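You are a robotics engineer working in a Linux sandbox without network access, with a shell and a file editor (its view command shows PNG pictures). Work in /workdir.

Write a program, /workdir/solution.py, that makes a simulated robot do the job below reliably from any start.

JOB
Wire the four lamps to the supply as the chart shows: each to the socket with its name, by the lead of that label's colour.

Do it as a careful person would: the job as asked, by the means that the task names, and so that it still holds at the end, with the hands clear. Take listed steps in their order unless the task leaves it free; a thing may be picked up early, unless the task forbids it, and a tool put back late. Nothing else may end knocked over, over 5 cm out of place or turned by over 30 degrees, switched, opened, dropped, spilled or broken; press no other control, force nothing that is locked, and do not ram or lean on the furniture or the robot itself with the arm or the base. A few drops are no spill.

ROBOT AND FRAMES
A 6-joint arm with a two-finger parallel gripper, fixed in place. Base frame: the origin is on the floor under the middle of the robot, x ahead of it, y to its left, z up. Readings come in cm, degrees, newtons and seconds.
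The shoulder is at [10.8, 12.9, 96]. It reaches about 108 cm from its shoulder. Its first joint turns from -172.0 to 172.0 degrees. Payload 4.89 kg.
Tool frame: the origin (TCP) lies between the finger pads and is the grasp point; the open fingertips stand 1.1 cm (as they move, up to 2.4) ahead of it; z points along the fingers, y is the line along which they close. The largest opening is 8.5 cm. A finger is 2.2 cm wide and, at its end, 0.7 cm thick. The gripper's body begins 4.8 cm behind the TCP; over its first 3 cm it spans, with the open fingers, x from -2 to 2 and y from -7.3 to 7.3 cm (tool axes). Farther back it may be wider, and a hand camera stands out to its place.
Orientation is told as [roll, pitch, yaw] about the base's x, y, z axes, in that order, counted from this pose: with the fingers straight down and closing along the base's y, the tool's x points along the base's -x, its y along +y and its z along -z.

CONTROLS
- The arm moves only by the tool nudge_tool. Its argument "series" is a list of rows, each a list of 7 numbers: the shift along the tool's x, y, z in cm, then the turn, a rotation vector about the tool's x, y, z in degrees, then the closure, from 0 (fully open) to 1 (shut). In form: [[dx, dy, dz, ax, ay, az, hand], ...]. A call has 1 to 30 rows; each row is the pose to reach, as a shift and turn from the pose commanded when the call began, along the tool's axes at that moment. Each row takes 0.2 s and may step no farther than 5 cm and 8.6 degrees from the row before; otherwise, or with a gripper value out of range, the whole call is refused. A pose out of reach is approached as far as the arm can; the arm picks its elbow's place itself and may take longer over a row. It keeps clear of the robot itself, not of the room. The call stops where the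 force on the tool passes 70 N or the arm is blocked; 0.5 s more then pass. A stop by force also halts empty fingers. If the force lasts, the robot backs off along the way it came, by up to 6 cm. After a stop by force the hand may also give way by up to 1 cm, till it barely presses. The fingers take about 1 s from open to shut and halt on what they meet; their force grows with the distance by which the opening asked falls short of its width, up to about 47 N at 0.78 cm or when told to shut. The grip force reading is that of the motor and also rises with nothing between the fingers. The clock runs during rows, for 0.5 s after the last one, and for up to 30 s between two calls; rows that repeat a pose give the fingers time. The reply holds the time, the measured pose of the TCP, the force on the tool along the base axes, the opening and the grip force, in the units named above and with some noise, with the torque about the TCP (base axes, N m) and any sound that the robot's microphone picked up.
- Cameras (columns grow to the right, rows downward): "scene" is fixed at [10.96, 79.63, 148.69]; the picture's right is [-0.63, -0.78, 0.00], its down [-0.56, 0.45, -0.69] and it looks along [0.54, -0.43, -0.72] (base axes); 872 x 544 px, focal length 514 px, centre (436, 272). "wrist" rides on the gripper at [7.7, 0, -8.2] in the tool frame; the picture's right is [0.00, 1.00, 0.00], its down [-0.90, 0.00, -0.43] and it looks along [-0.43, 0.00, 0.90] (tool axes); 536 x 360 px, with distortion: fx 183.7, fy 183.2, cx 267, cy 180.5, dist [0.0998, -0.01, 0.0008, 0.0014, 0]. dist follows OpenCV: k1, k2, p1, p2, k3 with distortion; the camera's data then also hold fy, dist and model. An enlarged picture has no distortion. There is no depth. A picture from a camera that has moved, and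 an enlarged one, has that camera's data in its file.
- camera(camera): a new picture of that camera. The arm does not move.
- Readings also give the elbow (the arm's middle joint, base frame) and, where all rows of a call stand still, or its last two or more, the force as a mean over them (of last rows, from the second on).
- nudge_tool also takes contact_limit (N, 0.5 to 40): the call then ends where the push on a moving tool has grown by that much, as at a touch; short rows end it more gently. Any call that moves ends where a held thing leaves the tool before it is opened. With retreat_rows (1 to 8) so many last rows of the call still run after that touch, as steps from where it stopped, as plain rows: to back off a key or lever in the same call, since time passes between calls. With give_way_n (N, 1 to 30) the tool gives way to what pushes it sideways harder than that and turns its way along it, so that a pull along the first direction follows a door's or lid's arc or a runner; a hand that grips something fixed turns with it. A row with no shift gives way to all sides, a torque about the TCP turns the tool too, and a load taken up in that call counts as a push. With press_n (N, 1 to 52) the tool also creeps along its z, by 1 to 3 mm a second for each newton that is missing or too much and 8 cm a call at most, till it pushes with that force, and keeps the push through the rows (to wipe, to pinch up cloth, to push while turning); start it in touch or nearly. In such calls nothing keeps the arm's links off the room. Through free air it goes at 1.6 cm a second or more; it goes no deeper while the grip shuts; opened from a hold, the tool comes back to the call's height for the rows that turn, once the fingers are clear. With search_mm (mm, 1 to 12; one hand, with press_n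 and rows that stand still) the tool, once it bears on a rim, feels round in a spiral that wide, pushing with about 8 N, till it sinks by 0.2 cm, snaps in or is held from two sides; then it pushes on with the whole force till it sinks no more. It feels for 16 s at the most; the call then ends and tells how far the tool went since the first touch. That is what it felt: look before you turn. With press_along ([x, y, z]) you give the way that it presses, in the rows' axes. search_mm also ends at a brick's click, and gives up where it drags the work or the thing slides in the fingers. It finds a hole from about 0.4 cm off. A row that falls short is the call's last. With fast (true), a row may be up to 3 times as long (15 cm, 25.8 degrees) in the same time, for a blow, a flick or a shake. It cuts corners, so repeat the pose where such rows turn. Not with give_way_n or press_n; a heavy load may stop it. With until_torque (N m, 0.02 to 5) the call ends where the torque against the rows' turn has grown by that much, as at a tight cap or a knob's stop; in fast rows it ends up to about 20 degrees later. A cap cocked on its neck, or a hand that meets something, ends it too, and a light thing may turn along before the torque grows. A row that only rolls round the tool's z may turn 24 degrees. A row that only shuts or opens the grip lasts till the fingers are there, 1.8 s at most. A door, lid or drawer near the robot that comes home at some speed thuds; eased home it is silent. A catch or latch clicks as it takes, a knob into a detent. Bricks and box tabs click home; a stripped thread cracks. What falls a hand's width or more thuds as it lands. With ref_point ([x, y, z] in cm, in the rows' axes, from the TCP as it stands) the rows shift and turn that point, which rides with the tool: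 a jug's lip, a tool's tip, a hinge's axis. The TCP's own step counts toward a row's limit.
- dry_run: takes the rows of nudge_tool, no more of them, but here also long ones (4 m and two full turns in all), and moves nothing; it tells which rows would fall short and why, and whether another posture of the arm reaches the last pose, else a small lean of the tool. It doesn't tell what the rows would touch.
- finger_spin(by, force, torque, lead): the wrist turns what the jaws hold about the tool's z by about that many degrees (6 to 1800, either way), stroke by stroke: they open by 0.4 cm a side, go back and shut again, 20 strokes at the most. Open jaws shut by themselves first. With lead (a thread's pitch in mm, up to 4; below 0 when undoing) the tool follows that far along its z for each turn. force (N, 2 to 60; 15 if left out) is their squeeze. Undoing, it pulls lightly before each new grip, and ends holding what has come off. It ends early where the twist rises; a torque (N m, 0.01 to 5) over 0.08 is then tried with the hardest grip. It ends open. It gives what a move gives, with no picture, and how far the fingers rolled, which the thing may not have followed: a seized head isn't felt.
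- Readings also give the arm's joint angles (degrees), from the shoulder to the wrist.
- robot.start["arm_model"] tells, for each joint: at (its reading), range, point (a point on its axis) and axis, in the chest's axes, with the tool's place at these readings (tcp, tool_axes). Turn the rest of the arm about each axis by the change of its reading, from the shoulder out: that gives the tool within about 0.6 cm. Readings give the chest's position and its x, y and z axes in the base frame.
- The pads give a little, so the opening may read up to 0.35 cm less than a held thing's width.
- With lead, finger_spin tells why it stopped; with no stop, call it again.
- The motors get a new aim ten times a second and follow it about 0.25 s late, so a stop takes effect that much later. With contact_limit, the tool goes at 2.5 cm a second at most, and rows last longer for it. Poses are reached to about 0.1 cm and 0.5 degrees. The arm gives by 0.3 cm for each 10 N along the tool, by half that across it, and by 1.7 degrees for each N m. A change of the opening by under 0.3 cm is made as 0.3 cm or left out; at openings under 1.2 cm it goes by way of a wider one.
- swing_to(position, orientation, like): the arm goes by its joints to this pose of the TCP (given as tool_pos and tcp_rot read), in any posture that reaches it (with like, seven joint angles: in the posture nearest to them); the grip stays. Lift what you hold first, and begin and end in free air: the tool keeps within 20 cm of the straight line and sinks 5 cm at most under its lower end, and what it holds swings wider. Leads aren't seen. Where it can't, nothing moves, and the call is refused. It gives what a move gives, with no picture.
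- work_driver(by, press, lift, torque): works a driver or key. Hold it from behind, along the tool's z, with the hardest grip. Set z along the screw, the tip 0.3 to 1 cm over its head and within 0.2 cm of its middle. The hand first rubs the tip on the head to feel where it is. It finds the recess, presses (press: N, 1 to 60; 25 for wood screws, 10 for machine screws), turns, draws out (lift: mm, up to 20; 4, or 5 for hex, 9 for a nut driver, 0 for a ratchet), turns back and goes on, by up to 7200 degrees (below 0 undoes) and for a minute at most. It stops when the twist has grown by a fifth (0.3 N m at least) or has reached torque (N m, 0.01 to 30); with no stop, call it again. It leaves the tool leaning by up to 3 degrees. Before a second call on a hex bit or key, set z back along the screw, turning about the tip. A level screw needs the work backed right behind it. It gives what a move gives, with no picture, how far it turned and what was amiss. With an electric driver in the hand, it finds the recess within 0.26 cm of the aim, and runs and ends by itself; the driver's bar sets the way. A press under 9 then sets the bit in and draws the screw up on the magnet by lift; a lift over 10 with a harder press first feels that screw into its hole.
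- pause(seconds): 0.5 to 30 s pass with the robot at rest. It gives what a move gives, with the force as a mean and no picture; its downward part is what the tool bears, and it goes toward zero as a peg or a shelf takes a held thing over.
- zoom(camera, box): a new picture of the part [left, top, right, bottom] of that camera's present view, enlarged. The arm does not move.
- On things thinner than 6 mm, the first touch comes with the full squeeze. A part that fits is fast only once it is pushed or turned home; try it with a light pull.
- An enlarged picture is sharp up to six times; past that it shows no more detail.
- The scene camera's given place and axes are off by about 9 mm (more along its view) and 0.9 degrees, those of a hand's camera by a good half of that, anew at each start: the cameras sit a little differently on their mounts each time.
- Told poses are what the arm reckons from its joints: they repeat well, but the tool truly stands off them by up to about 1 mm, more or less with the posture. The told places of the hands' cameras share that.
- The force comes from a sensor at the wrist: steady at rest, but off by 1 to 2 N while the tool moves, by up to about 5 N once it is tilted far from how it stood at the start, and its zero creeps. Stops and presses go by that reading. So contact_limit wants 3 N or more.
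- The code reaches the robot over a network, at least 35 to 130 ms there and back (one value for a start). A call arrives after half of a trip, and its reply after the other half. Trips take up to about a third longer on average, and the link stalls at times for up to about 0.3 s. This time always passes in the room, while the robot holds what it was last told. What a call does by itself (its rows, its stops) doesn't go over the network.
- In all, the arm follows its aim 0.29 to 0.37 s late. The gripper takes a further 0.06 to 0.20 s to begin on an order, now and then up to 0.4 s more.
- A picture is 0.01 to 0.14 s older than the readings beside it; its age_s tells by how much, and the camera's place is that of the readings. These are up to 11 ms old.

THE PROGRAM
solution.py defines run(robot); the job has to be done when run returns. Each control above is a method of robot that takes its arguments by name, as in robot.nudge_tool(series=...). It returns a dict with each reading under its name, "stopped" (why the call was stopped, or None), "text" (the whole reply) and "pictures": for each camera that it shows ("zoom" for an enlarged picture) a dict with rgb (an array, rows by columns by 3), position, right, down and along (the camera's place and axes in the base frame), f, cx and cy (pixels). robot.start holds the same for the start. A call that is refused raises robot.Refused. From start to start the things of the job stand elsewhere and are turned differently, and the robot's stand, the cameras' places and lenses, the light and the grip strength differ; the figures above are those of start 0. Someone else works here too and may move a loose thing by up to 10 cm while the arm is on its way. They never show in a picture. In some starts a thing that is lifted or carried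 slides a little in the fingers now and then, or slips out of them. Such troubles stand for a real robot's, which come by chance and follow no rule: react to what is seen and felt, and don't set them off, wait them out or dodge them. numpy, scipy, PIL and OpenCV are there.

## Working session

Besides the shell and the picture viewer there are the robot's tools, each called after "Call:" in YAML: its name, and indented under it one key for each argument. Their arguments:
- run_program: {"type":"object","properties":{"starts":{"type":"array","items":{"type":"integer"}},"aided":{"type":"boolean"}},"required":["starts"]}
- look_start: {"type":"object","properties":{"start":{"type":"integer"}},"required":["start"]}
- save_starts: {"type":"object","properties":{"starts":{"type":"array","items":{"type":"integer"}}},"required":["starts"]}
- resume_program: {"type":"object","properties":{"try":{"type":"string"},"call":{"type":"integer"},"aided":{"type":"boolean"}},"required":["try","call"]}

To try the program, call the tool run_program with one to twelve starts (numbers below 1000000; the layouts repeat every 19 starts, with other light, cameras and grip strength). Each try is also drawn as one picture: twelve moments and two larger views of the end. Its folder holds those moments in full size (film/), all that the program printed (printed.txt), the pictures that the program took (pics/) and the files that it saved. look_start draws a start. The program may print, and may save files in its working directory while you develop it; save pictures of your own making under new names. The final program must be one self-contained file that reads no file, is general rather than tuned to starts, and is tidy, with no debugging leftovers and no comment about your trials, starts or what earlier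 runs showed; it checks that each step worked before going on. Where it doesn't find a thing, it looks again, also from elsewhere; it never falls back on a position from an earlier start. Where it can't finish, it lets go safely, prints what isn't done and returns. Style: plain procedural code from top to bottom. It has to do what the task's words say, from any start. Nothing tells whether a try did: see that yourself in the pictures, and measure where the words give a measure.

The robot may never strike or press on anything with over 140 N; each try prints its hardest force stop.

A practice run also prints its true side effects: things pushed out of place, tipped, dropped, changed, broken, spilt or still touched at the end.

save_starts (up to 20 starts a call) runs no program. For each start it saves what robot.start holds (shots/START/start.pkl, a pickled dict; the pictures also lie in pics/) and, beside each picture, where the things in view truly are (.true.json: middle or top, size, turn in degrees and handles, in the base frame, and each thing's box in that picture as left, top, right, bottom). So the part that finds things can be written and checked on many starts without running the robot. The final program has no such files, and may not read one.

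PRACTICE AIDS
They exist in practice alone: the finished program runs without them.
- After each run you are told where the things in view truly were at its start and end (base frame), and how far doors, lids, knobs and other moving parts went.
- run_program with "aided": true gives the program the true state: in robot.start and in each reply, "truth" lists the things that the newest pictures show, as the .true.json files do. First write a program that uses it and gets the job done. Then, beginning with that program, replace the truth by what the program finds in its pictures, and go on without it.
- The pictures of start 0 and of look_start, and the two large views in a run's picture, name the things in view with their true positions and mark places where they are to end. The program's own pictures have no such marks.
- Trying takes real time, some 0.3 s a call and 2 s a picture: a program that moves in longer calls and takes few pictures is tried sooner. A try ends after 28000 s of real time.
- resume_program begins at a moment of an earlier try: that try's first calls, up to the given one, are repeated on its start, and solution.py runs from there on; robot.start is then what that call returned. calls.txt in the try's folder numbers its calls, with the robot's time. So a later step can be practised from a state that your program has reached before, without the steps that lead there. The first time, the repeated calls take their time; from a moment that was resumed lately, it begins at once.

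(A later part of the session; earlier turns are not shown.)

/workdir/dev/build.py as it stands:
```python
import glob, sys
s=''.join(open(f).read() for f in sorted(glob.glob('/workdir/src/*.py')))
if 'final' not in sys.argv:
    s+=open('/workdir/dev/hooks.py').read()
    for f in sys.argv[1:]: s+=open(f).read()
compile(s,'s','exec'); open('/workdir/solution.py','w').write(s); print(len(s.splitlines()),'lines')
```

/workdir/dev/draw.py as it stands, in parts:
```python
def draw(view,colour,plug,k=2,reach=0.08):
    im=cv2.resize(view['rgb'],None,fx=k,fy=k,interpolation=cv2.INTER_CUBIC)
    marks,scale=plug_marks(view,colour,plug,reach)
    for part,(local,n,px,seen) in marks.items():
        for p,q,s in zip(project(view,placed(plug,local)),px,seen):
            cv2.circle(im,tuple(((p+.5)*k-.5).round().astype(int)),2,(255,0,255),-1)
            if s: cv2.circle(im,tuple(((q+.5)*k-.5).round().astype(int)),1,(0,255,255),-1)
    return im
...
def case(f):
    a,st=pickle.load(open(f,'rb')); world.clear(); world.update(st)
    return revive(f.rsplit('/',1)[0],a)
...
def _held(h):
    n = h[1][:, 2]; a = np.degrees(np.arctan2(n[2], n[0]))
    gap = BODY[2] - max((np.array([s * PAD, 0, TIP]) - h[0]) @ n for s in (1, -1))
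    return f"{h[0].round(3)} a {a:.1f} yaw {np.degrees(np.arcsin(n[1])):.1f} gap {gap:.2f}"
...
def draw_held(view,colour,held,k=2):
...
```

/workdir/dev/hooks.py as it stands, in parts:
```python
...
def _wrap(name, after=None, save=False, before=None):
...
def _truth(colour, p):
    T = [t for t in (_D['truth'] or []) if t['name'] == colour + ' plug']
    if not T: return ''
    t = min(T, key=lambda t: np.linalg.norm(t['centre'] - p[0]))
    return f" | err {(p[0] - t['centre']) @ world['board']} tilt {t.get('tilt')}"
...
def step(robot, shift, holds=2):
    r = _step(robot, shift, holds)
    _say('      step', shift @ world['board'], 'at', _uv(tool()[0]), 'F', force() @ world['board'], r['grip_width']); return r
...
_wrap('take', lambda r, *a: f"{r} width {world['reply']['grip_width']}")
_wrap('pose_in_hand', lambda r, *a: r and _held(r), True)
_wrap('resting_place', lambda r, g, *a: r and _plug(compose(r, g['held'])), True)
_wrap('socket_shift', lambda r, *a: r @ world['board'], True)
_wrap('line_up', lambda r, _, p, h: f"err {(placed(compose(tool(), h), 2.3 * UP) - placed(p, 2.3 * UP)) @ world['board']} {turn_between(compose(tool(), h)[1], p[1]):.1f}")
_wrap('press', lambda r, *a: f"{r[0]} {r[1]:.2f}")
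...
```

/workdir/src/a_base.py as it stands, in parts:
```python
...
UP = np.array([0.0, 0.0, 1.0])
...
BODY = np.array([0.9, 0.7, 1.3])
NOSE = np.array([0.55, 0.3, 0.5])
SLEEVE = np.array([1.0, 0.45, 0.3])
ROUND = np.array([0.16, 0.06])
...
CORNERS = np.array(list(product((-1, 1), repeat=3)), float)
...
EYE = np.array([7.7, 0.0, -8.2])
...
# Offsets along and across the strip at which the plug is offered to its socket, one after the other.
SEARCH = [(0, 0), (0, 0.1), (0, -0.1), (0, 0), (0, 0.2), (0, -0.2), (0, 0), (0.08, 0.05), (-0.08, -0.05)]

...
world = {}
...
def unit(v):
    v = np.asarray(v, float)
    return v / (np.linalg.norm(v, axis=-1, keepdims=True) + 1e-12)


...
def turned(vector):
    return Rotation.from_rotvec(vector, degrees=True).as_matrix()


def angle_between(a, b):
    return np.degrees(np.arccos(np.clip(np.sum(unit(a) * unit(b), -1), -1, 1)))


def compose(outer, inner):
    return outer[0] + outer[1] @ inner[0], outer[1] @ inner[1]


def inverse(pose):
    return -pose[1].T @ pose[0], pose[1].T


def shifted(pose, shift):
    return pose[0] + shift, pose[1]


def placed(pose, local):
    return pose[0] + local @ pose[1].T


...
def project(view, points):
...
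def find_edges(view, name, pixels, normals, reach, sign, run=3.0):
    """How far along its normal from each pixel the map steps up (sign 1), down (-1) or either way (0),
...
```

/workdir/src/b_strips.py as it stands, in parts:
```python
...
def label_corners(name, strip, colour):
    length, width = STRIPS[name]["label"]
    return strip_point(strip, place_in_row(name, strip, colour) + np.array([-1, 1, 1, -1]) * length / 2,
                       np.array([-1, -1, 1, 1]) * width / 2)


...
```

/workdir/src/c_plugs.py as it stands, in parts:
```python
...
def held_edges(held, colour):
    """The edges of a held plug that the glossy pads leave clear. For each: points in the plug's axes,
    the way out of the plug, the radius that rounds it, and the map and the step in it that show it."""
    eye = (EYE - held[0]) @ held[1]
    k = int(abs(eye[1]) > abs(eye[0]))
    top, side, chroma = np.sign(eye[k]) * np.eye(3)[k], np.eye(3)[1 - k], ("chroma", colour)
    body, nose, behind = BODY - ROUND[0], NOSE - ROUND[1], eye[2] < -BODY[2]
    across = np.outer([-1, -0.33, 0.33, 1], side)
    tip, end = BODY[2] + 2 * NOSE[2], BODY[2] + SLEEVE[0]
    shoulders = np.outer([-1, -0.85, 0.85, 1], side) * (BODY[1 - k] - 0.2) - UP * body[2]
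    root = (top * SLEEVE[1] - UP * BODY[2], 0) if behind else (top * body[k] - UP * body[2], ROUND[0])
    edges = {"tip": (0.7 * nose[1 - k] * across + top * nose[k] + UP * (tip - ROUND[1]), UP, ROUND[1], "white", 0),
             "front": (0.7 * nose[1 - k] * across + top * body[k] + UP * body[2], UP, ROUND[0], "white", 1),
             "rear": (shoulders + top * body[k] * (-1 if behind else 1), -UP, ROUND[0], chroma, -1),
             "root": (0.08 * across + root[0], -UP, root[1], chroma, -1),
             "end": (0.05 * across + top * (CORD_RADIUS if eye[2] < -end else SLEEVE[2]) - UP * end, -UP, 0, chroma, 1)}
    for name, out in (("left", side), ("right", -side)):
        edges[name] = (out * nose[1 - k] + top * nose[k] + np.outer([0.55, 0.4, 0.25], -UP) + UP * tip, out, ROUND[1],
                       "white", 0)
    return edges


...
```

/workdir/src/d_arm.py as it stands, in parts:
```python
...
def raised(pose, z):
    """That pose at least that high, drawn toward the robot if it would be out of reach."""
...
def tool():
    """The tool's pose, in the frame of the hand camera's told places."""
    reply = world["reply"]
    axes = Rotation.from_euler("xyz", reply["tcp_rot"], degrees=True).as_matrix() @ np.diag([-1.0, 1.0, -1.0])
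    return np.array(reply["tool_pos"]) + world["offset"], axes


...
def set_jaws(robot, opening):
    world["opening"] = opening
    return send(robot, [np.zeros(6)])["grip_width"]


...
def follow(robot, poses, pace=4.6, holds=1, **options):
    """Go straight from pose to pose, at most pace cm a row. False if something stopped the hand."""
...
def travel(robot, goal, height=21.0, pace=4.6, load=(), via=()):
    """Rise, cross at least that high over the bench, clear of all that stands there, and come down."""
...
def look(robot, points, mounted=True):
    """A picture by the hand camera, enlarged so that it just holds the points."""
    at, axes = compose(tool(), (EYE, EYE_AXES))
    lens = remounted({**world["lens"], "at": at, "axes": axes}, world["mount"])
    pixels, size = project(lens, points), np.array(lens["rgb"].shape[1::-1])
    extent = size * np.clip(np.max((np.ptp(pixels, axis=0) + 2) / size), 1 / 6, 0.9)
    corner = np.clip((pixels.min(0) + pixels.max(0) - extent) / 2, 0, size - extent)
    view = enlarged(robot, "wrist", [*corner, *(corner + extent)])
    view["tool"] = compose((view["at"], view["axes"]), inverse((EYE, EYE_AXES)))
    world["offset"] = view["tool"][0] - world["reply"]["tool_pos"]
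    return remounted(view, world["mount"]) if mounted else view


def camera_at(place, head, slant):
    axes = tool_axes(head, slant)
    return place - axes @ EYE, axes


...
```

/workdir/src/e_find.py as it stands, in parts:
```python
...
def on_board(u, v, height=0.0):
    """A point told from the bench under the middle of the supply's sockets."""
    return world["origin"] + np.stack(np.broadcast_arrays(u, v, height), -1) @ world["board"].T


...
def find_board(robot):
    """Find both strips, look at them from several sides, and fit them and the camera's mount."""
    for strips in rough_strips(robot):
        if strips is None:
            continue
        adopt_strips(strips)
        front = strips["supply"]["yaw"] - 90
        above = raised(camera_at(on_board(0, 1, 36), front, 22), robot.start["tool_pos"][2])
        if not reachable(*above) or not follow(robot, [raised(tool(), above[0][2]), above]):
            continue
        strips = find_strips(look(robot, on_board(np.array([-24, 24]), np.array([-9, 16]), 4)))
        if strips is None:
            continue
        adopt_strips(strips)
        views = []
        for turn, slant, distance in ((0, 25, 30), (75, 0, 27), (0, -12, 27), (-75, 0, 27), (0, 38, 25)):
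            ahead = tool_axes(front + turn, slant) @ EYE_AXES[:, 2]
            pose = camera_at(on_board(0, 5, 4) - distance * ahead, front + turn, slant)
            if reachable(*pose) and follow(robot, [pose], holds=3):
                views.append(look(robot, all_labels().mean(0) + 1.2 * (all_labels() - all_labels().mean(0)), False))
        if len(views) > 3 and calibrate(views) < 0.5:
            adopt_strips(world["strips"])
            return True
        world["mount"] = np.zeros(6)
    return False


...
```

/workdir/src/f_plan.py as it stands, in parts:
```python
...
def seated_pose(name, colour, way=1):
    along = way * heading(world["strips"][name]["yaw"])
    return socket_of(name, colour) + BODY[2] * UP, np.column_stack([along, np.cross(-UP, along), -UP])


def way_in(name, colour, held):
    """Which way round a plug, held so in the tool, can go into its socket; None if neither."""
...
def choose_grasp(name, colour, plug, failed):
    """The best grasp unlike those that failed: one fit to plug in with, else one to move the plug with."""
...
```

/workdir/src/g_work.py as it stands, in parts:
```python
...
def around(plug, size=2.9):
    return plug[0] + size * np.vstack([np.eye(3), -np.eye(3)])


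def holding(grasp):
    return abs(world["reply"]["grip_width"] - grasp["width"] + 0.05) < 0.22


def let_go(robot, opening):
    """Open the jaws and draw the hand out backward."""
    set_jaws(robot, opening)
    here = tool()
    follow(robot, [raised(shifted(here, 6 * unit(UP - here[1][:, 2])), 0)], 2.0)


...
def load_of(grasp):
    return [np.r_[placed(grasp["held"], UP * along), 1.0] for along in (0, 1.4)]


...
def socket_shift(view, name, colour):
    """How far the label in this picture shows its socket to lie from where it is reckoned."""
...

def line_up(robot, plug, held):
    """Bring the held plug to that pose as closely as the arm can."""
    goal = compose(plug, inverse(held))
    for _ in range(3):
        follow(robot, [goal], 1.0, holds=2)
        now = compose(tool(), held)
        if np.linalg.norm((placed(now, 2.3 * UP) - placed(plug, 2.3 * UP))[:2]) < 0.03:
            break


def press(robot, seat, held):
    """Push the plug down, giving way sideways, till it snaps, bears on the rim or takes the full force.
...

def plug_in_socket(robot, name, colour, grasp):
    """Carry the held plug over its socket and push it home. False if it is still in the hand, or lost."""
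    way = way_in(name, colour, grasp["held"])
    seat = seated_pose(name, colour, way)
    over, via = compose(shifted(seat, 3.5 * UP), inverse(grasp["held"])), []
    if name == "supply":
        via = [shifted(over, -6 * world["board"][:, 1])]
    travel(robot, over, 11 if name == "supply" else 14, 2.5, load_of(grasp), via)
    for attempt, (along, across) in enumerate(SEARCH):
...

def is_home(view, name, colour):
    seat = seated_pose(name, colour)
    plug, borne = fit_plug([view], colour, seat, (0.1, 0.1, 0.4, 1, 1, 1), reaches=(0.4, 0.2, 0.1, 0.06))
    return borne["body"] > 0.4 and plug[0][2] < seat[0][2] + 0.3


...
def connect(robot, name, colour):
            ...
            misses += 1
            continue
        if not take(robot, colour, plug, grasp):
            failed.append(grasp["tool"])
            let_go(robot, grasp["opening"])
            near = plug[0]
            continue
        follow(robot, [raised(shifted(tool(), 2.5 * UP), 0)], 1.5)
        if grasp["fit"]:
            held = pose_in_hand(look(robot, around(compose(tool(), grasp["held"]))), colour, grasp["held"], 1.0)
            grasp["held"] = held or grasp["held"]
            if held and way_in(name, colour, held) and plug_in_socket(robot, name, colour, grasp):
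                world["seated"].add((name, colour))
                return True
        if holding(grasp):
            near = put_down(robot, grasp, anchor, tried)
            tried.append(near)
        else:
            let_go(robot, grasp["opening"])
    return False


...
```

View /workdir/dev/v.png

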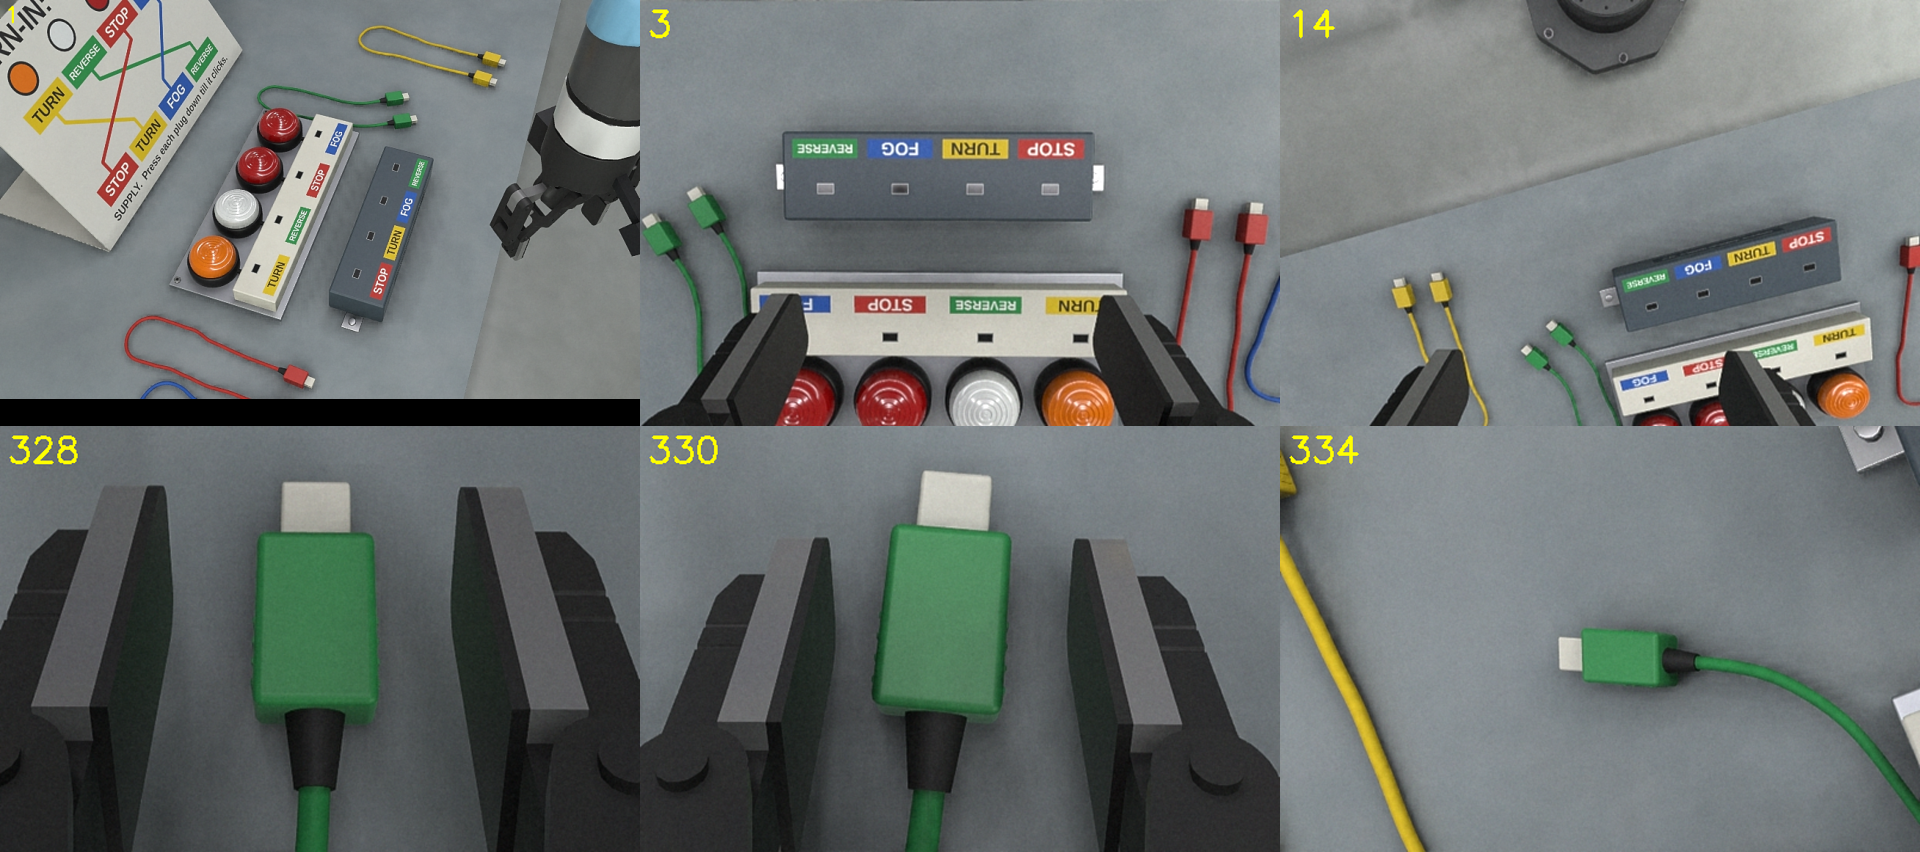

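```bash
cd /workdir && python3 - <<'E'
s=open('src/c_plugs.py').read()
i=s.index('    for name, out in (("left", side)')
s=s[:i]+'''    for out in (side, -side):
        ahead, back = np.array([0.55, 0.4, 0.25]), np.array([0.3, 0.5, 0.7])
        edges["nose", out.sum()] = (out * nose[1 - k] + top * nose[k] + np.outer(tip - ahead, UP), out, ROUND[1],
                                    "white", 0)
        edges["sleeve", out.sum()] = (np.outer(SLEEVE[1] + back * (SLEEVE[2] - SLEEVE[1]), out)
                                      - np.outer(BODY[2] + back, UP), out, 0, "light", 1)
    return edges


def held_marks(view, colour, held, names, reach):
    """For those edges: their points, and the lines in the picture on which the points should fall."""
    plug, marks = compose(view["tool"], held), {}
    scale = view["f"][0] / np.linalg.norm(plug[0] - view["at"])
    for name, (local, out, radius, shown_by, sign) in held_edges(held, colour).items():
        if name in names:
            pixels = project(view, placed(plug, local))
            normals = unit(project(view, placed(plug, local + 0.01 * out)) - pixels)
            offset, steep = find_edges(view, shown_by, pixels + normals * radius * scale, normals, reach * scale, sign,
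                                       0.05 * scale)
            seen = steep > max(1.2, 0.4 * steep.max())
            marks[name] = local[seen], normals[seen] / scale, (pixels + normals * offset[:, None])[seen]
    return marks


def pose_in_hand(view, colour, held, touch):
    """Where the picture shows the held plug in the tool's frame, and how many of its five cross edges bear
    that out. touch is a pose of the tool in which the plug's tip bore on a level, with that level, or None."""
    crossing, every = ("front", "root", "end", "tip", "rear"), list(held_edges(held, colour))
    top = np.cross(held[1][:, 2], [0, 1, 0])

    def moved(x):
        return held[0] + x[:3], turned([0, x[3], 0]) @ turned(top * x[4]) @ held[1]

    def gaps(x, marks):
        plug = compose(view["tool"], moved(x))
        return {name: np.sum((project(view, placed(plug, local)) - pixels) * normals, -1)
                for name, (local, normals, pixels) in marks.items()}

    def misses(x, marks, blur):
        off = np.concatenate([gap / (blur + 0.04 * (name not in crossing)) for name, gap in gaps(x, marks).items()])
        sunk = placed(compose(touch[0], moved(x)), UP * (BODY[2] + 2 * NOSE[2]))[2] - touch[1] if touch else 0
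        return np.r_[0.5 * off / (1 + off ** 2) ** 0.35, x / [0.2, 0.1, 0.2, 5, 1.5], sunk / 0.03]

    fits = []
    for first in ([], [(every, 0.25)], [(crossing[:3], 0.8), (every, 0.25)], [(crossing[:1], 0.8), (every, 0.25)]):
        x = np.zeros(5)
        for names, reach in first + [(every, 0.12), (every, 0.06)]:
            marks = held_marks(view, colour, moved(x), names, reach)
            x = least_squares(misses, x, args=(marks, 0.2 * reach), x_scale=[1, 1, 1, 30, 30], max_nfev=12).x
        off = gaps(x, held_marks(view, colour, moved(x), crossing, 0.06))
        borne = sum(np.sum(np.sort(np.exp(-(gap / 0.03) ** 2))[-2:]) / 2 for gap in off.values())
        fits.append((borne - 0.5 * np.linalg.norm(x / [1, 1, 1, 25, 25]), moved(x), borne))
        if borne > 4.7:
            break
    return max(fits, key=lambda fit: fit[0])[1:]
'''
open('src/c_plugs.py','w').write(s)

s=open('src/e_find.py').read()
s=s.replace("above = raised(camera_at(on_board(0, 1, 36), front, 22)","above = raised(camera_at(on_board(0, 9, 36), front, 22)")
open('src/e_find.py','w').write(s)

s=open('src/g_work.py').read()
i=s.index('def plug_in_socket'); j=s.index('def is_home')
s=s[:i]+'''def check_hold(robot, colour, grasp, touch=None):
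    """Look at the held plug and note how it lies in the hand. False if the picture doesn't show it there."""
    view = look(robot, placed(compose(tool(), grasp["held"]), CORNERS * [1.0, 0.4, 3.0]))
    held, borne = pose_in_hand(view, colour, grasp["held"], touch)
    if borne > 1.7:
        grasp["held"] = held
    return borne > 1.7


def plug_in_socket(robot, name, colour, grasp):
    """Carry the held plug over its socket and push it home. False if it is still in the hand, or lost."""
    way = way_in(name, colour, grasp["held"])
    seat = seated_pose(name, colour, way)
    over, via, touched = compose(shifted(seat, 3.5 * UP), inverse(grasp["held"])), [], None
    if name == "supply":
        via = [shifted(over, -6 * world["board"][:, 1])]
    travel(robot, over, 11 if name == "supply" else 14, 2.5, load_of(grasp), via)
    for along, across in SEARCH:
        if not holding(grasp):
            return False
        toward_camera = unit((placed(tool(), EYE) - seat[0]) * [1, 1, 0])
        line_up(robot, shifted(seat, 1.6 * UP + 1.7 * toward_camera), grasp["held"], 1)
        view = look(robot, label_corners(name, world["strips"][name], colour) + 0.4 * CORNERS[:, None])
        seat = shifted(seated_pose(name, colour, way), socket_shift(view, name, colour))
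        check_hold(robot, colour, grasp, touched and (touched, seat[0][2] - BODY[2]))
        if way_in(name, colour, grasp["held"]) != way:
            break
        line_up(robot, shifted(seat, world["board"] @ [along, across, 1.35]), grasp["held"], 3)
        snapped, proud = press(robot, seat, grasp["held"])
        if not snapped and proud < 0.65:
            set_jaws(robot, grasp["width"] + 0.5)
            step(robot, 0.4 * UP, 0)
            set_jaws(robot, 0)
            grasp["held"] = compose(inverse(tool()), shifted(seat, proud * UP))
            snapped, proud = press(robot, seat, grasp["held"])
        if snapped or proud < 0.2:
            let_go(robot, grasp["width"] + 1.4)
            return True
        touched = tool() if proud > 0.8 else None
        step(robot, (1.6 - proud) * UP, 0)
    follow(robot, [shifted(tool(), 5 * UP)], 1.5)
    return False


'''+s[j:]
s=s.replace('''def line_up(robot, plug, held):
    """Bring the held plug to that pose as closely as the arm can."""
    goal = compose(plug, inverse(held))
    for _ in range(3):''','''def line_up(robot, plug, held, moves):
    """Bring the held plug to that pose, as closely as the arm can in so many moves."""
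    goal = compose(plug, inverse(held))
    for _ in range(moves):''')
s=s.replace('''        if grasp["fit"]:
            held = pose_in_hand(look(robot, around(compose(tool(), grasp["held"]))), colour, grasp["held"], 1.0)
            grasp["held"] = held or grasp["held"]
            if held and way_in(name, colour, held) and plug_in_socket(robot, name, colour, grasp):
                world["seated"].add((name, colour))
                return True
''','''        if grasp["fit"] and check_hold(robot, colour, grasp) and way_in(name, colour, grasp["held"]):
            if plug_in_socket(robot, name, colour, grasp):
                world["seated"].add((name, colour))
                return True
''')
open('src/g_work.py','w').write(s)
s=open('src/d_arm.py').read()
s=s.replace('''    pixels, size = project(lens, points), np''','''    pixels, size = project(lens, points).reshape(-1, 2), np''')
open('src/d_arm.py','w').write(s)
s=open('src/a_base.py').read()
s=s.replace("SEARCH = [(0, 0), (0, 0.1), (0, -0.1), (0, 0), (0, 0.2), (0, -0.2), (0, 0), (0.08, 0.05), (-0.08, -0.05)]","SEARCH = [(0, 0), (0, 0), (0, 0.1), (0, -0.1), (0, 0.2), (0, -0.2), (0.08, 0.05), (-0.08, -0.05)]")
open('src/a_base.py','w').write(s)
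s=open('dev/hooks.py').read()
s=s.replace("_wrap('pose_in_hand', lambda r, *a: r and _held(r), True)","_wrap('pose_in_hand', lambda r, v, c, h, t: f\"{_held(r[0])} borne {r[1]:.1f} touch {bool(t)} est tilt {angle_between(compose(v['tool'], r[0])[1][:, 2], -UP):.1f}\" + _truth(c, compose(v['tool'], r[0])), True)")
s=s.replace("lambda r, _, p, h: f\"err","lambda r, _, p, h, n: f\"err")
open('dev/hooks.py','w').write(s)
E
cat > dev/t1.py <<'E'
exec(open('/workdir/dev/load.py').read()); exec(open('dev/draw.py').read())
ims=[]
import os
for f in sorted(glob.glob('runs/012_start1/*_pose_in_hand.pkl')):
    v,c,h,t=case(f); n=int(os.path.basename(f)[1:5])
    g=sorted(x for x in glob.glob('runs/012_start1/*_choose_grasp.pkl') if int(os.path.basename(x)[1:5])<n)[-1]
    st=dict(world); a=case(g); h=choose_grasp(*a)['held']; world.update(st)
    t0=time.time(); p,b=pose_in_hand(v,c,h,None)
    im,o=draw_held(v,c,p)
    print(n,_held(h),'->',_held(p),round(b,1),list(o.values()),round(time.time()-t0,2))
E
python3 dev/t1.py; python3 dev/build.py
```

```text
55 [-0.55  0.    2.23] a 60.0 yaw 0.0 gap 0.30 -> [-0.48  0.01  2.18] a 63.1 yaw 0.5 gap 0.36 3.0 [None, 0.001, 0.002, -0.002, None, -0.026, -0.002, 0.003, -0.012] 0.46
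60 [-0.55  0.    2.23] a 60.0 yaw 0.0 gap 0.30 -> [-0.54  0.01  2.29] a 55.8 yaw 0.5 gap 0.26 3.9 [0.006, -0.008, 0.066, -0.001, -0.001, 0.008, 0.003, 0.008, -0.009] 0.61
95 [-0.59 -0.    2.25] a 60.0 yaw 0.0 gap 0.30 -> [-0.57  0.01  2.18] a 60.4 yaw 0.3 gap 0.26 5.0 [0.002, 0.001, 0.004, 0.002, -0.003, -0.011, -0.007, 0.004, -0.016] 0.14
100 [-0.59 -0.    2.25] a 60.0 yaw 0.0 gap 0.30 -> [-0.57  0.01  2.22] a 54.7 yaw 0.1 gap 0.16 2.0 [0.002, -0.003, None, None, None, 0.005, None, 0.009, None] 0.51
129 [-0.59 -0.    2.25] a 60.0 yaw 0.0 gap 0.30 -> [-0.62  0.01  2.27] a 55.6 yaw 0.2 gap 0.20 4.0 [0.007, None, 0.002, 0.004, -0.004, None, -0.013, -0.0, -0.008] 0.45
162 [-0.59 -0.    2.25] a 60.0 yaw 0.0 gap 0.30 -> [-0.61  0.01  2.26] a 55.5 yaw 0.2 gap 0.19 4.0 [0.001, None, 0.002, 0.003, -0.003, 0.018, -0.013, -0.002, -0.008] 0.44
229 [-0.46  0.    2.48] a 48.0 yaw -0.0 gap 0.30 -> [-0.64  0.03  2.63] a 44.4 yaw 1.3 gap 0.19 4.3 [0.0, -0.003, -0.001, 0.001, -0.03, -0.026, -0.009, -0.001, -0.019] 0.6
234 [-0.46  0.    2.48] a 48.0 yaw -0.0 gap 0.30 -> [-0.38  0.03  2.37] a 43.5 yaw 0.8 gap 0.19 4.0 [0.001, 0.005, -0.0, 0.008, -0.051, -0.012, -0.02, 0.001, -0.034] 0.8
261 [-0.34  0.    2.38] a 48.0 yaw 0.0 gap 0.30 -> [-0.36  0.01  2.44] a 49.7 yaw 0.2 gap 0.36 5.0 [0.003, -0.004, 0.004, -0.001, -0.003, -0.005, -0.01, -0.017, -0.006] 0.16
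265 [-0.34  0.    2.38] a 48.0 yaw 0.0 gap 0.30 -> [-0.35 -0.    2.46] a 47.0 yaw -0.2 gap 0.34 3.6 [-0.004, 0.005, -0.043, 0.033, 0.001, -0.035, -0.009, 0.002, -0.018] 0.53
305 [-0.35  0.    2.39] a 48.0 yaw 0.0 gap 0.30 -> [-0.32  0.01  2.38] a 48.7 yaw 0.4 gap 0.33 5.0 [0.0, 0.001, 0.002, 0.001, -0.002, -0.018, -0.006, -0.003, -0.012] 0.11
310 [-0.35  0.    2.39] a 48.0 yaw 0.0 gap 0.30 -> [-0.34  0.    2.46] a 42.7 yaw -0.3 gap 0.26 4.8 [-0.005, 0.008, -0.014, 0.005, 0.0, -0.003, -0.01, -0.036, -0.001] 0.15
1270 lines
```

Call:
run_program:
  starts: [2,3,4,5]
  aided: true

```text
start 2: the program ran to its end; ended at 1485 s after 1026 calls; force stops 0; side effects: none; picture: runs/013_start2/film.png
truly, at the start (base frame, cm): blue test lead middle [26.5, 83.2, 74.3]; blue plug middle [18.7, 73.0, 74.7], turned -26.0 degrees; blue plug middle [23.0, 70.9, 74.7], turned -26.0 degrees; red test lead middle [43.8, 65.6, 74.3]; red plug middle [33.7, 58.3, 74.7], turned -51.0 degrees; red plug middle [36.8, 54.6, 74.7], turned -51.0 degrees; green test lead middle [61.1, 28.2, 74.3]; green plug middle [50.9, 19.8, 74.7], turned -15.0 degrees; green plug middle [55.5, 18.5, 74.7], turned -15.0 degrees; yellow test lead middle [82.4, 25.9, 74.3]; yellow plug middle [78.2, 13.8, 74.7], turned -9.0 degrees; yellow plug middle [82.9, 13.1, 74.7], turned -9.0 degrees
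truly, at the end (base frame, cm): blue test lead middle [53.7, 30.5, 81.6]; blue plug middle [60.8, 36.8, 78.7], turned 134.0 degrees; blue plug middle [45.6, 34.3, 79.6], turned 135.0 degrees; red test lead middle [46.1, 53.2, 79.1]; red plug middle [29.7, 49.3, 74.8], turned -68.0 degrees; red plug middle [55.2, 42.4, 78.7], turned -44.0 degrees; green test lead middle [55.9, 40.2, 81.2]; green plug middle [49.9, 30.0, 79.5], turned 135.0 degrees; green plug middle [49.5, 48.1, 78.7], turned 135.0 degrees; yellow test lead middle [57.9, 47.4, 80.7]; yellow plug middle [43.9, 53.7, 78.7], turned -45.0 degrees; yellow plug middle [68.1, 30.5, 75.0], turned 35.0 degrees
0.0 gap 0.30 
[ 994 1440.2]     fit 994 moved [ 0.02 -0.02 -0.06] 0.9deg [1. 1. 1.]  | err [0.05 0.02 0.02] tilt 88
[ 996 1443.0]     fit 996 moved [ 0.08  0.12 -0.03] 1.0deg [0.67 1.   1.  ]  | err [0.06 0.07 0.09] tilt 88
[ 997 1445.0] take -> True width 1.43 
[ 999 1446.3] pose_in_hand -> [-0.31  0.    2.29] a 50.7 yaw -0.9 gap 0.30 borne 5.0 touch False est tilt 86.5 | err [0.1  0.04 0.04] tilt 87 
[1001 1452.7] line_up -> err [-0.06  0.02  0.06] 0.6 
[1002 1452.7] socket_shift -> [ 0.07 -0.05  0.07] 
[1003 1452.7] pose_in_hand -> [-0.29  0.01  2.28] a 48.0 yaw -1.0 gap 0.26 borne 3.0 touch False est tilt 3.1 | err [0.03 0.09 0.1 ] tilt 1 
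[1004 1455.4] line_up -> err [ 0.02 -0.01 -0.02] 0.3 
[1005 1456.6]       step [0. 0. 0.] at [10.35 12.44  7.53] F [-1.9  -0.44 -0.48] 1.4
[1006 1457.9]       step [ 0.    0.   -0.59] at [10.4  12.42  7.15] F [-1.97 -2.5   6.1 ] 1.4
[1007 1459.2]       step [-0.   -0.02 -0.3 ] at [10.39 12.42  7.14] F [-1.41 -3.32 10.77] 1.4
[1008 1460.3]       step [0.04 0.   0.47] at [10.42 12.42  7.16] F [-1.27 -0.85  2.3 ] 1.4
[1008 1460.3] press -> False 0.96 
[1009 1461.2]       step [0.   0.   0.64] at [10.42 12.43  7.67] F [-1.13 -0.99 -0.8 ] 1.4
[1010 1462.8] line_up -> err [ 0.1  -0.07  0.07] 0.2 
[1011 1462.8] socket_shift -> [ 0.08 -0.03  0.07] 
[1012 1462.8] pose_in_hand -> [-0.32  0.    2.29] a 50.1 yaw -1.2 gap 0.28 borne 2.3 touch True est tilt 2.1 | err [0.03 0.04 0.04] tilt 2 
[1015 1468.0] line_up -> err [-0.03 -0.07 -0.06] 0.2 
[1016 1469.1]       step [0. 0. 0.] at [10.34 12.37  7.55] F [-1.85 -0.7  -0.71] 1.4
[1017 1470.4]       step [ 0.    0.   -0.55] at [10.33 12.43  7.09] F [-1.32  0.29  1.44] 1.4
[1018 1471.8]       step [ 0.01  0.01 -0.3 ] at [10.3  12.44  6.87] F [-0.4  -1.16  4.29] 1.4
[1019 1473.1]       step [ 0.02 -0.01 -0.3 ] at [10.28 12.43  6.76] F [-0.88 -1.98  7.86] 1.4
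[1020 1474.4]       step [ 0.01 -0.02 -0.3 ] at [10.28 12.44  6.63] F [-2.61 -2.56 11.72] 1.4
[1021 1475.7]       step [-0.01 -0.02 -0.3 ] at [10.3  12.44  6.51] F [-1.25 -4.32 16.44] 1.4
[1022 1475.7]   ! nudge_tool None snap F [-1.7, 0.6, 17.5] w 1.4
[1022 1477.0]       step [ 0.01 -0.04 -0.45] at [10.3  12.45  6.23] F [-1.72 -0.43 17.42] 1.4
[1023 1478.1]       step [-0.08  0.16  0.85] at [10.31 12.46  6.24] F [-0.07  0.07  0.3 ] 1.4
[1023 1478.1] press -> True -0.00 
[1025 1481.1] connect -> ======= lamp blue True (4.4s)
Not done: the red lead is not in its supply socket.
Not done: the yellow lead is not in its supply socket.

start 3: the program ran to its end; ended at 18 s after 19 calls; force stops 0; side effects: none; picture: runs/013_start3/film.png
truly, at the start (base frame, cm): blue test lead middle [47.1, 73.5, 74.3]; blue plug middle [38.1, 64.2, 74.7], turned -33.0 degrees; blue plug middle [42.2, 61.6, 74.7], turned -33.0 degrees; red test lead middle [46.0, 59.3, 74.3]; red plug middle [35.6, 51.4, 74.7], turned -35.0 degrees; red plug middle [39.5, 48.7, 74.7], turned -35.0 degrees; green test lead middle [80.5, 28.9, 74.3]; green plug middle [72.3, 19.0, 74.7], turned -29.0 degrees; green plug middle [76.5, 16.7, 74.7], turned -29.0 degrees; yellow test lead middle [100.3, 18.0, 74.3]; yellow plug middle [87.6, 16.1, 74.7], turned -71.0 degrees; yellow plug middle [89.1, 11.6, 74.7], turned -71.0 degrees
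truly, at the end (base frame, cm): blue test lead middle [47.1, 73.5, 74.3]; blue plug middle [38.1, 64.2, 74.7], turned -33.0 degrees; blue plug middle [42.2, 61.6, 74.7], turned -33.0 degrees; red test lead middle [46.0, 59.3, 74.3]; red plug middle [35.6, 51.4, 74.7], turned -35.0 degrees; red plug middle [39.5, 48.7, 74.7], turned -35.0 degrees; green test lead middle [80.5, 28.9, 74.3]; green plug middle [72.3, 19.0, 74.7], turned -29.0 degrees; green plug middle [76.5, 16.7, 74.7], turned -29.0 degrees; yellow test lead middle [100.3, 18.0, 74.3]; yellow plug middle [87.6, 16.1, 74.7], turned -71.0 degrees; yellow plug middle [89.1, 11.6, 74.7], turned -71.0 degrees
Not done: the supply and the lamps were not found.

start 4: the program ran to its end; ended at 507 s after 359 calls; force stops 1, the hardest at 90 N; side effects: bi blue lead is still touched; picture: runs/013_start4/film.png
truly, at the start (base frame, cm): blue test lead middle [28.5, 80.5, 74.3]; blue plug middle [19.2, 71.7, 74.7], turned -36.0 degrees; blue plug middle [23.0, 68.9, 74.7], turned -36.0 degrees; red test lead middle [26.9, 63.4, 74.3]; red plug middle [19.4, 52.9, 74.7], turned -25.0 degrees; red plug middle [23.8, 50.9, 74.7], turned -25.0 degrees; green test lead middle [58.8, 33.0, 74.3]; green plug middle [47.5, 25.9, 74.7], turned -30.0 degrees; green plug middle [51.7, 23.5, 74.7], turned -30.0 degrees; yellow test lead middle [74.8, 30.6, 74.3]; yellow plug middle [63.5, 24.6, 74.7], turned -51.0 degrees; yellow plug middle [66.5, 20.9, 74.7], turned -51.0 degrees
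truly, at the end (base frame, cm): blue test lead middle [53.1, 39.6, 92.5]; blue plug middle [57.4, 46.6, 83.2], turned -103.0 degrees; blue plug middle [45.7, 41.3, 79.6], turned -45.0 degrees; red test lead middle [48.4, 54.2, 80.7]; red plug middle [55.1, 49.5, 78.7], turned 136.0 degrees; red plug middle [37.1, 49.9, 79.5], turned -45.0 degrees; green test lead middle [55.7, 47.5, 84.6]; green plug middle [49.9, 37.1, 79.5], turned -44.0 degrees; green plug middle [49.5, 55.2, 78.7], turned -45.0 degrees; yellow test lead middle [46.4, 54.4, 82.7]; yellow plug middle [41.4, 45.6, 79.5], turned -45.0 degrees; yellow plug middle [35.0, 55.0, 75.2], turned -3.0 degrees; wiring chart middle [65.4, 75.3, 87.3], turned -32.0 degrees
[ 3.01 -1.69  7.76] F [-0.08 -0.42  9.56] 1.79
[ 324  457.7]       step [-0.01 -0.01 -0.3 ] at [ 2.99 -1.7   7.67] F [-0.32 -1.32 13.03] 1.79
[ 325  457.7]   ! nudge_tool None snap F [0.0, -0.4, 10.3] w 1.79
[ 325  459.0]       step [-0.01 -0.02 -0.3 ] at [ 3.01 -1.69  7.23] F [-0.15 -0.56 13.65] 1.79
[ 326  460.1]       step [0.01 0.06 0.42] at [ 3.01 -1.66  7.19] F [ 0.7   1.98 -0.4 ] 1.79
[ 326  460.1] press -> True 0.02 
[ 328  463.0] connect -> ======= supply blue True (6.8s)
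[ 328  463.0] connect ======= lamp blue
[ 331  465.3] survey -> [[-26.4, -0.6]] 
[ 337  472.4] plug_in -> [-26.35  -0.84   0.74] head -71 down 2 roll 1 | err [ 0.16 -0.01  0.15] tilt 88 (1.6s)
[ 337  472.4] choose_grasp -> fit True cost 0.5 w 1.8 open 3.4 held [-0.41  0.    2.29] a 54.0 yaw 0.0 gap 0.30 
[ 339  478.4]     fit 339 moved [-0.02  0.03 -0.03] 0.3deg [1. 1. 1.]  | err [0.13 0.02 0.12] tilt 88
[ 341  481.2]     fit 341 moved [-0.04  0.02 -0.03] 0.3deg [1. 1. 1.]  | err [0.09 0.04 0.09] tilt 88
[ 342  483.0] take -> True width 1.79 
[ 344  484.2] pose_in_hand -> [-0.37  0.03  2.25] a 54.5 yaw 0.2 gap 0.30 borne 5.0 touch False est tilt 87.1 | err [0.12 0.02 0.17] tilt 88 
[ 346  491.2] line_up -> err [-0.01 -0.02  0.08] 0.2 
[ 347  491.2] socket_shift -> [-0.05  0.01 -0.03] 
[ 348  491.2] pose_in_hand -> [-0.4   0.03  2.28] a 53.4 yaw 0.5 gap 0.29 borne 4.9 touch False est tilt 1.3 | err [ 0.04 -0.04  0.09] tilt 2 
[ 349  493.2] line_up -> err [-0.    0.02 -0.01] 0.3 
[ 350  494.3]       step [0. 0. 0.] at [11.96 10.84  7.61] F [ 0.59  0.32 -1.45] 1.79
[ 351  495.5]       step [ 0.    0.   -0.59] at [11.94 10.78  7.04] F [ 0.55 -0.44  0.77] 1.79
[ 352  496.8]       step [-0.   -0.01 -0.3 ] at [11.95 10.76  6.94] F [ 0.26 -0.16  3.73] 1.79
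[ 353  498.1]       step [-0.   -0.01 -0.3 ] at [11.97 10.74  6.82] F [ 0.19 -0.78  6.38] 1.79
[ 354  499.3]       step [-0.   -0.01 -0.3 ] at [11.97 10.75  6.71] F [-0.   -1.25 10.54] 1.79
[ 355  499.3]   ! nudge_tool None snap F [-0.2, -0.1, 7.5] w 1.79
[ 355  500.6]       step [-0.01 -0.02 -0.3 ] at [11.99 10.75  6.23] F [ 0.04 -0.54  9.64] 1.79
[ 356  501.7]       step [ 0.04 -0.04  0.38] at [11.99 10.76  6.23] F [-0.03  9.33 -2.8 ] 1.79
[ 356  501.7] press -> True -0.02 
[ 358  505.2] connect -> ======= lamp blue True (3.4s)
[ 359  505.2]   ! nudge_tool stopped in row 5: the force on the tool passed its limit at 90 N (the readings are from after the stop); the commanded pose is now the measured one pop F [-0.4, -0.3, -2.0] w 3.17

start 5: the program ran to its end; ended at 19 s after 19 calls; force stops 0; side effects: none; picture: runs/013_start5/film.png
truly, at the start (base frame, cm): blue test lead middle [44.8, 73.7, 74.4]; blue plug middle [32.0, 73.7, 74.7], turned -80.0 degrees; blue plug middle [32.8, 69.0, 74.7], turned -80.0 degrees; red test lead middle [49.9, 73.1, 74.3]; red plug middle [38.9, 66.7, 74.8], turned -48.0 degrees; red plug middle [42.0, 62.9, 74.7], turned -53.0 degrees; green test lead middle [83.4, 39.7, 74.5]; green plug middle [71.6, 34.3, 74.7], turned -53.0 degrees; green plug middle [74.3, 30.9, 74.8], turned -59.0 degrees; yellow test lead middle [82.6, 34.3, 74.5]; yellow plug middle [78.9, 22.3, 74.7], turned -6.0 degrees; yellow plug middle [83.7, 21.2, 74.7], turned -6.0 degrees
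truly, at the end (base frame, cm): blue test lead middle [44.8, 73.7, 74.4]; blue plug middle [32.0, 73.7, 74.7], turned -80.0 degrees; blue plug middle [32.8, 69.0, 74.7], turned -80.0 degrees; red test lead middle [49.9, 73.1, 74.3]; red plug middle [38.9, 66.7, 74.8], turned -48.0 degrees; red plug middle [42.0, 62.9, 74.7], turned -53.0 degrees; green test lead middle [83.4, 39.7, 74.5]; green plug middle [71.6, 34.3, 74.7], turned -53.0 degrees; green plug middle [74.3, 30.9, 74.8], turned -59.0 degrees; yellow test lead middle [82.6, 34.3, 74.5]; yellow plug middle [78.9, 22.3, 74.7], turned -6.0 degrees; yellow plug middle [83.7, 21.2, 74.7], turned -6.0 degrees
Not done: the supply and the lamps were not found.
```

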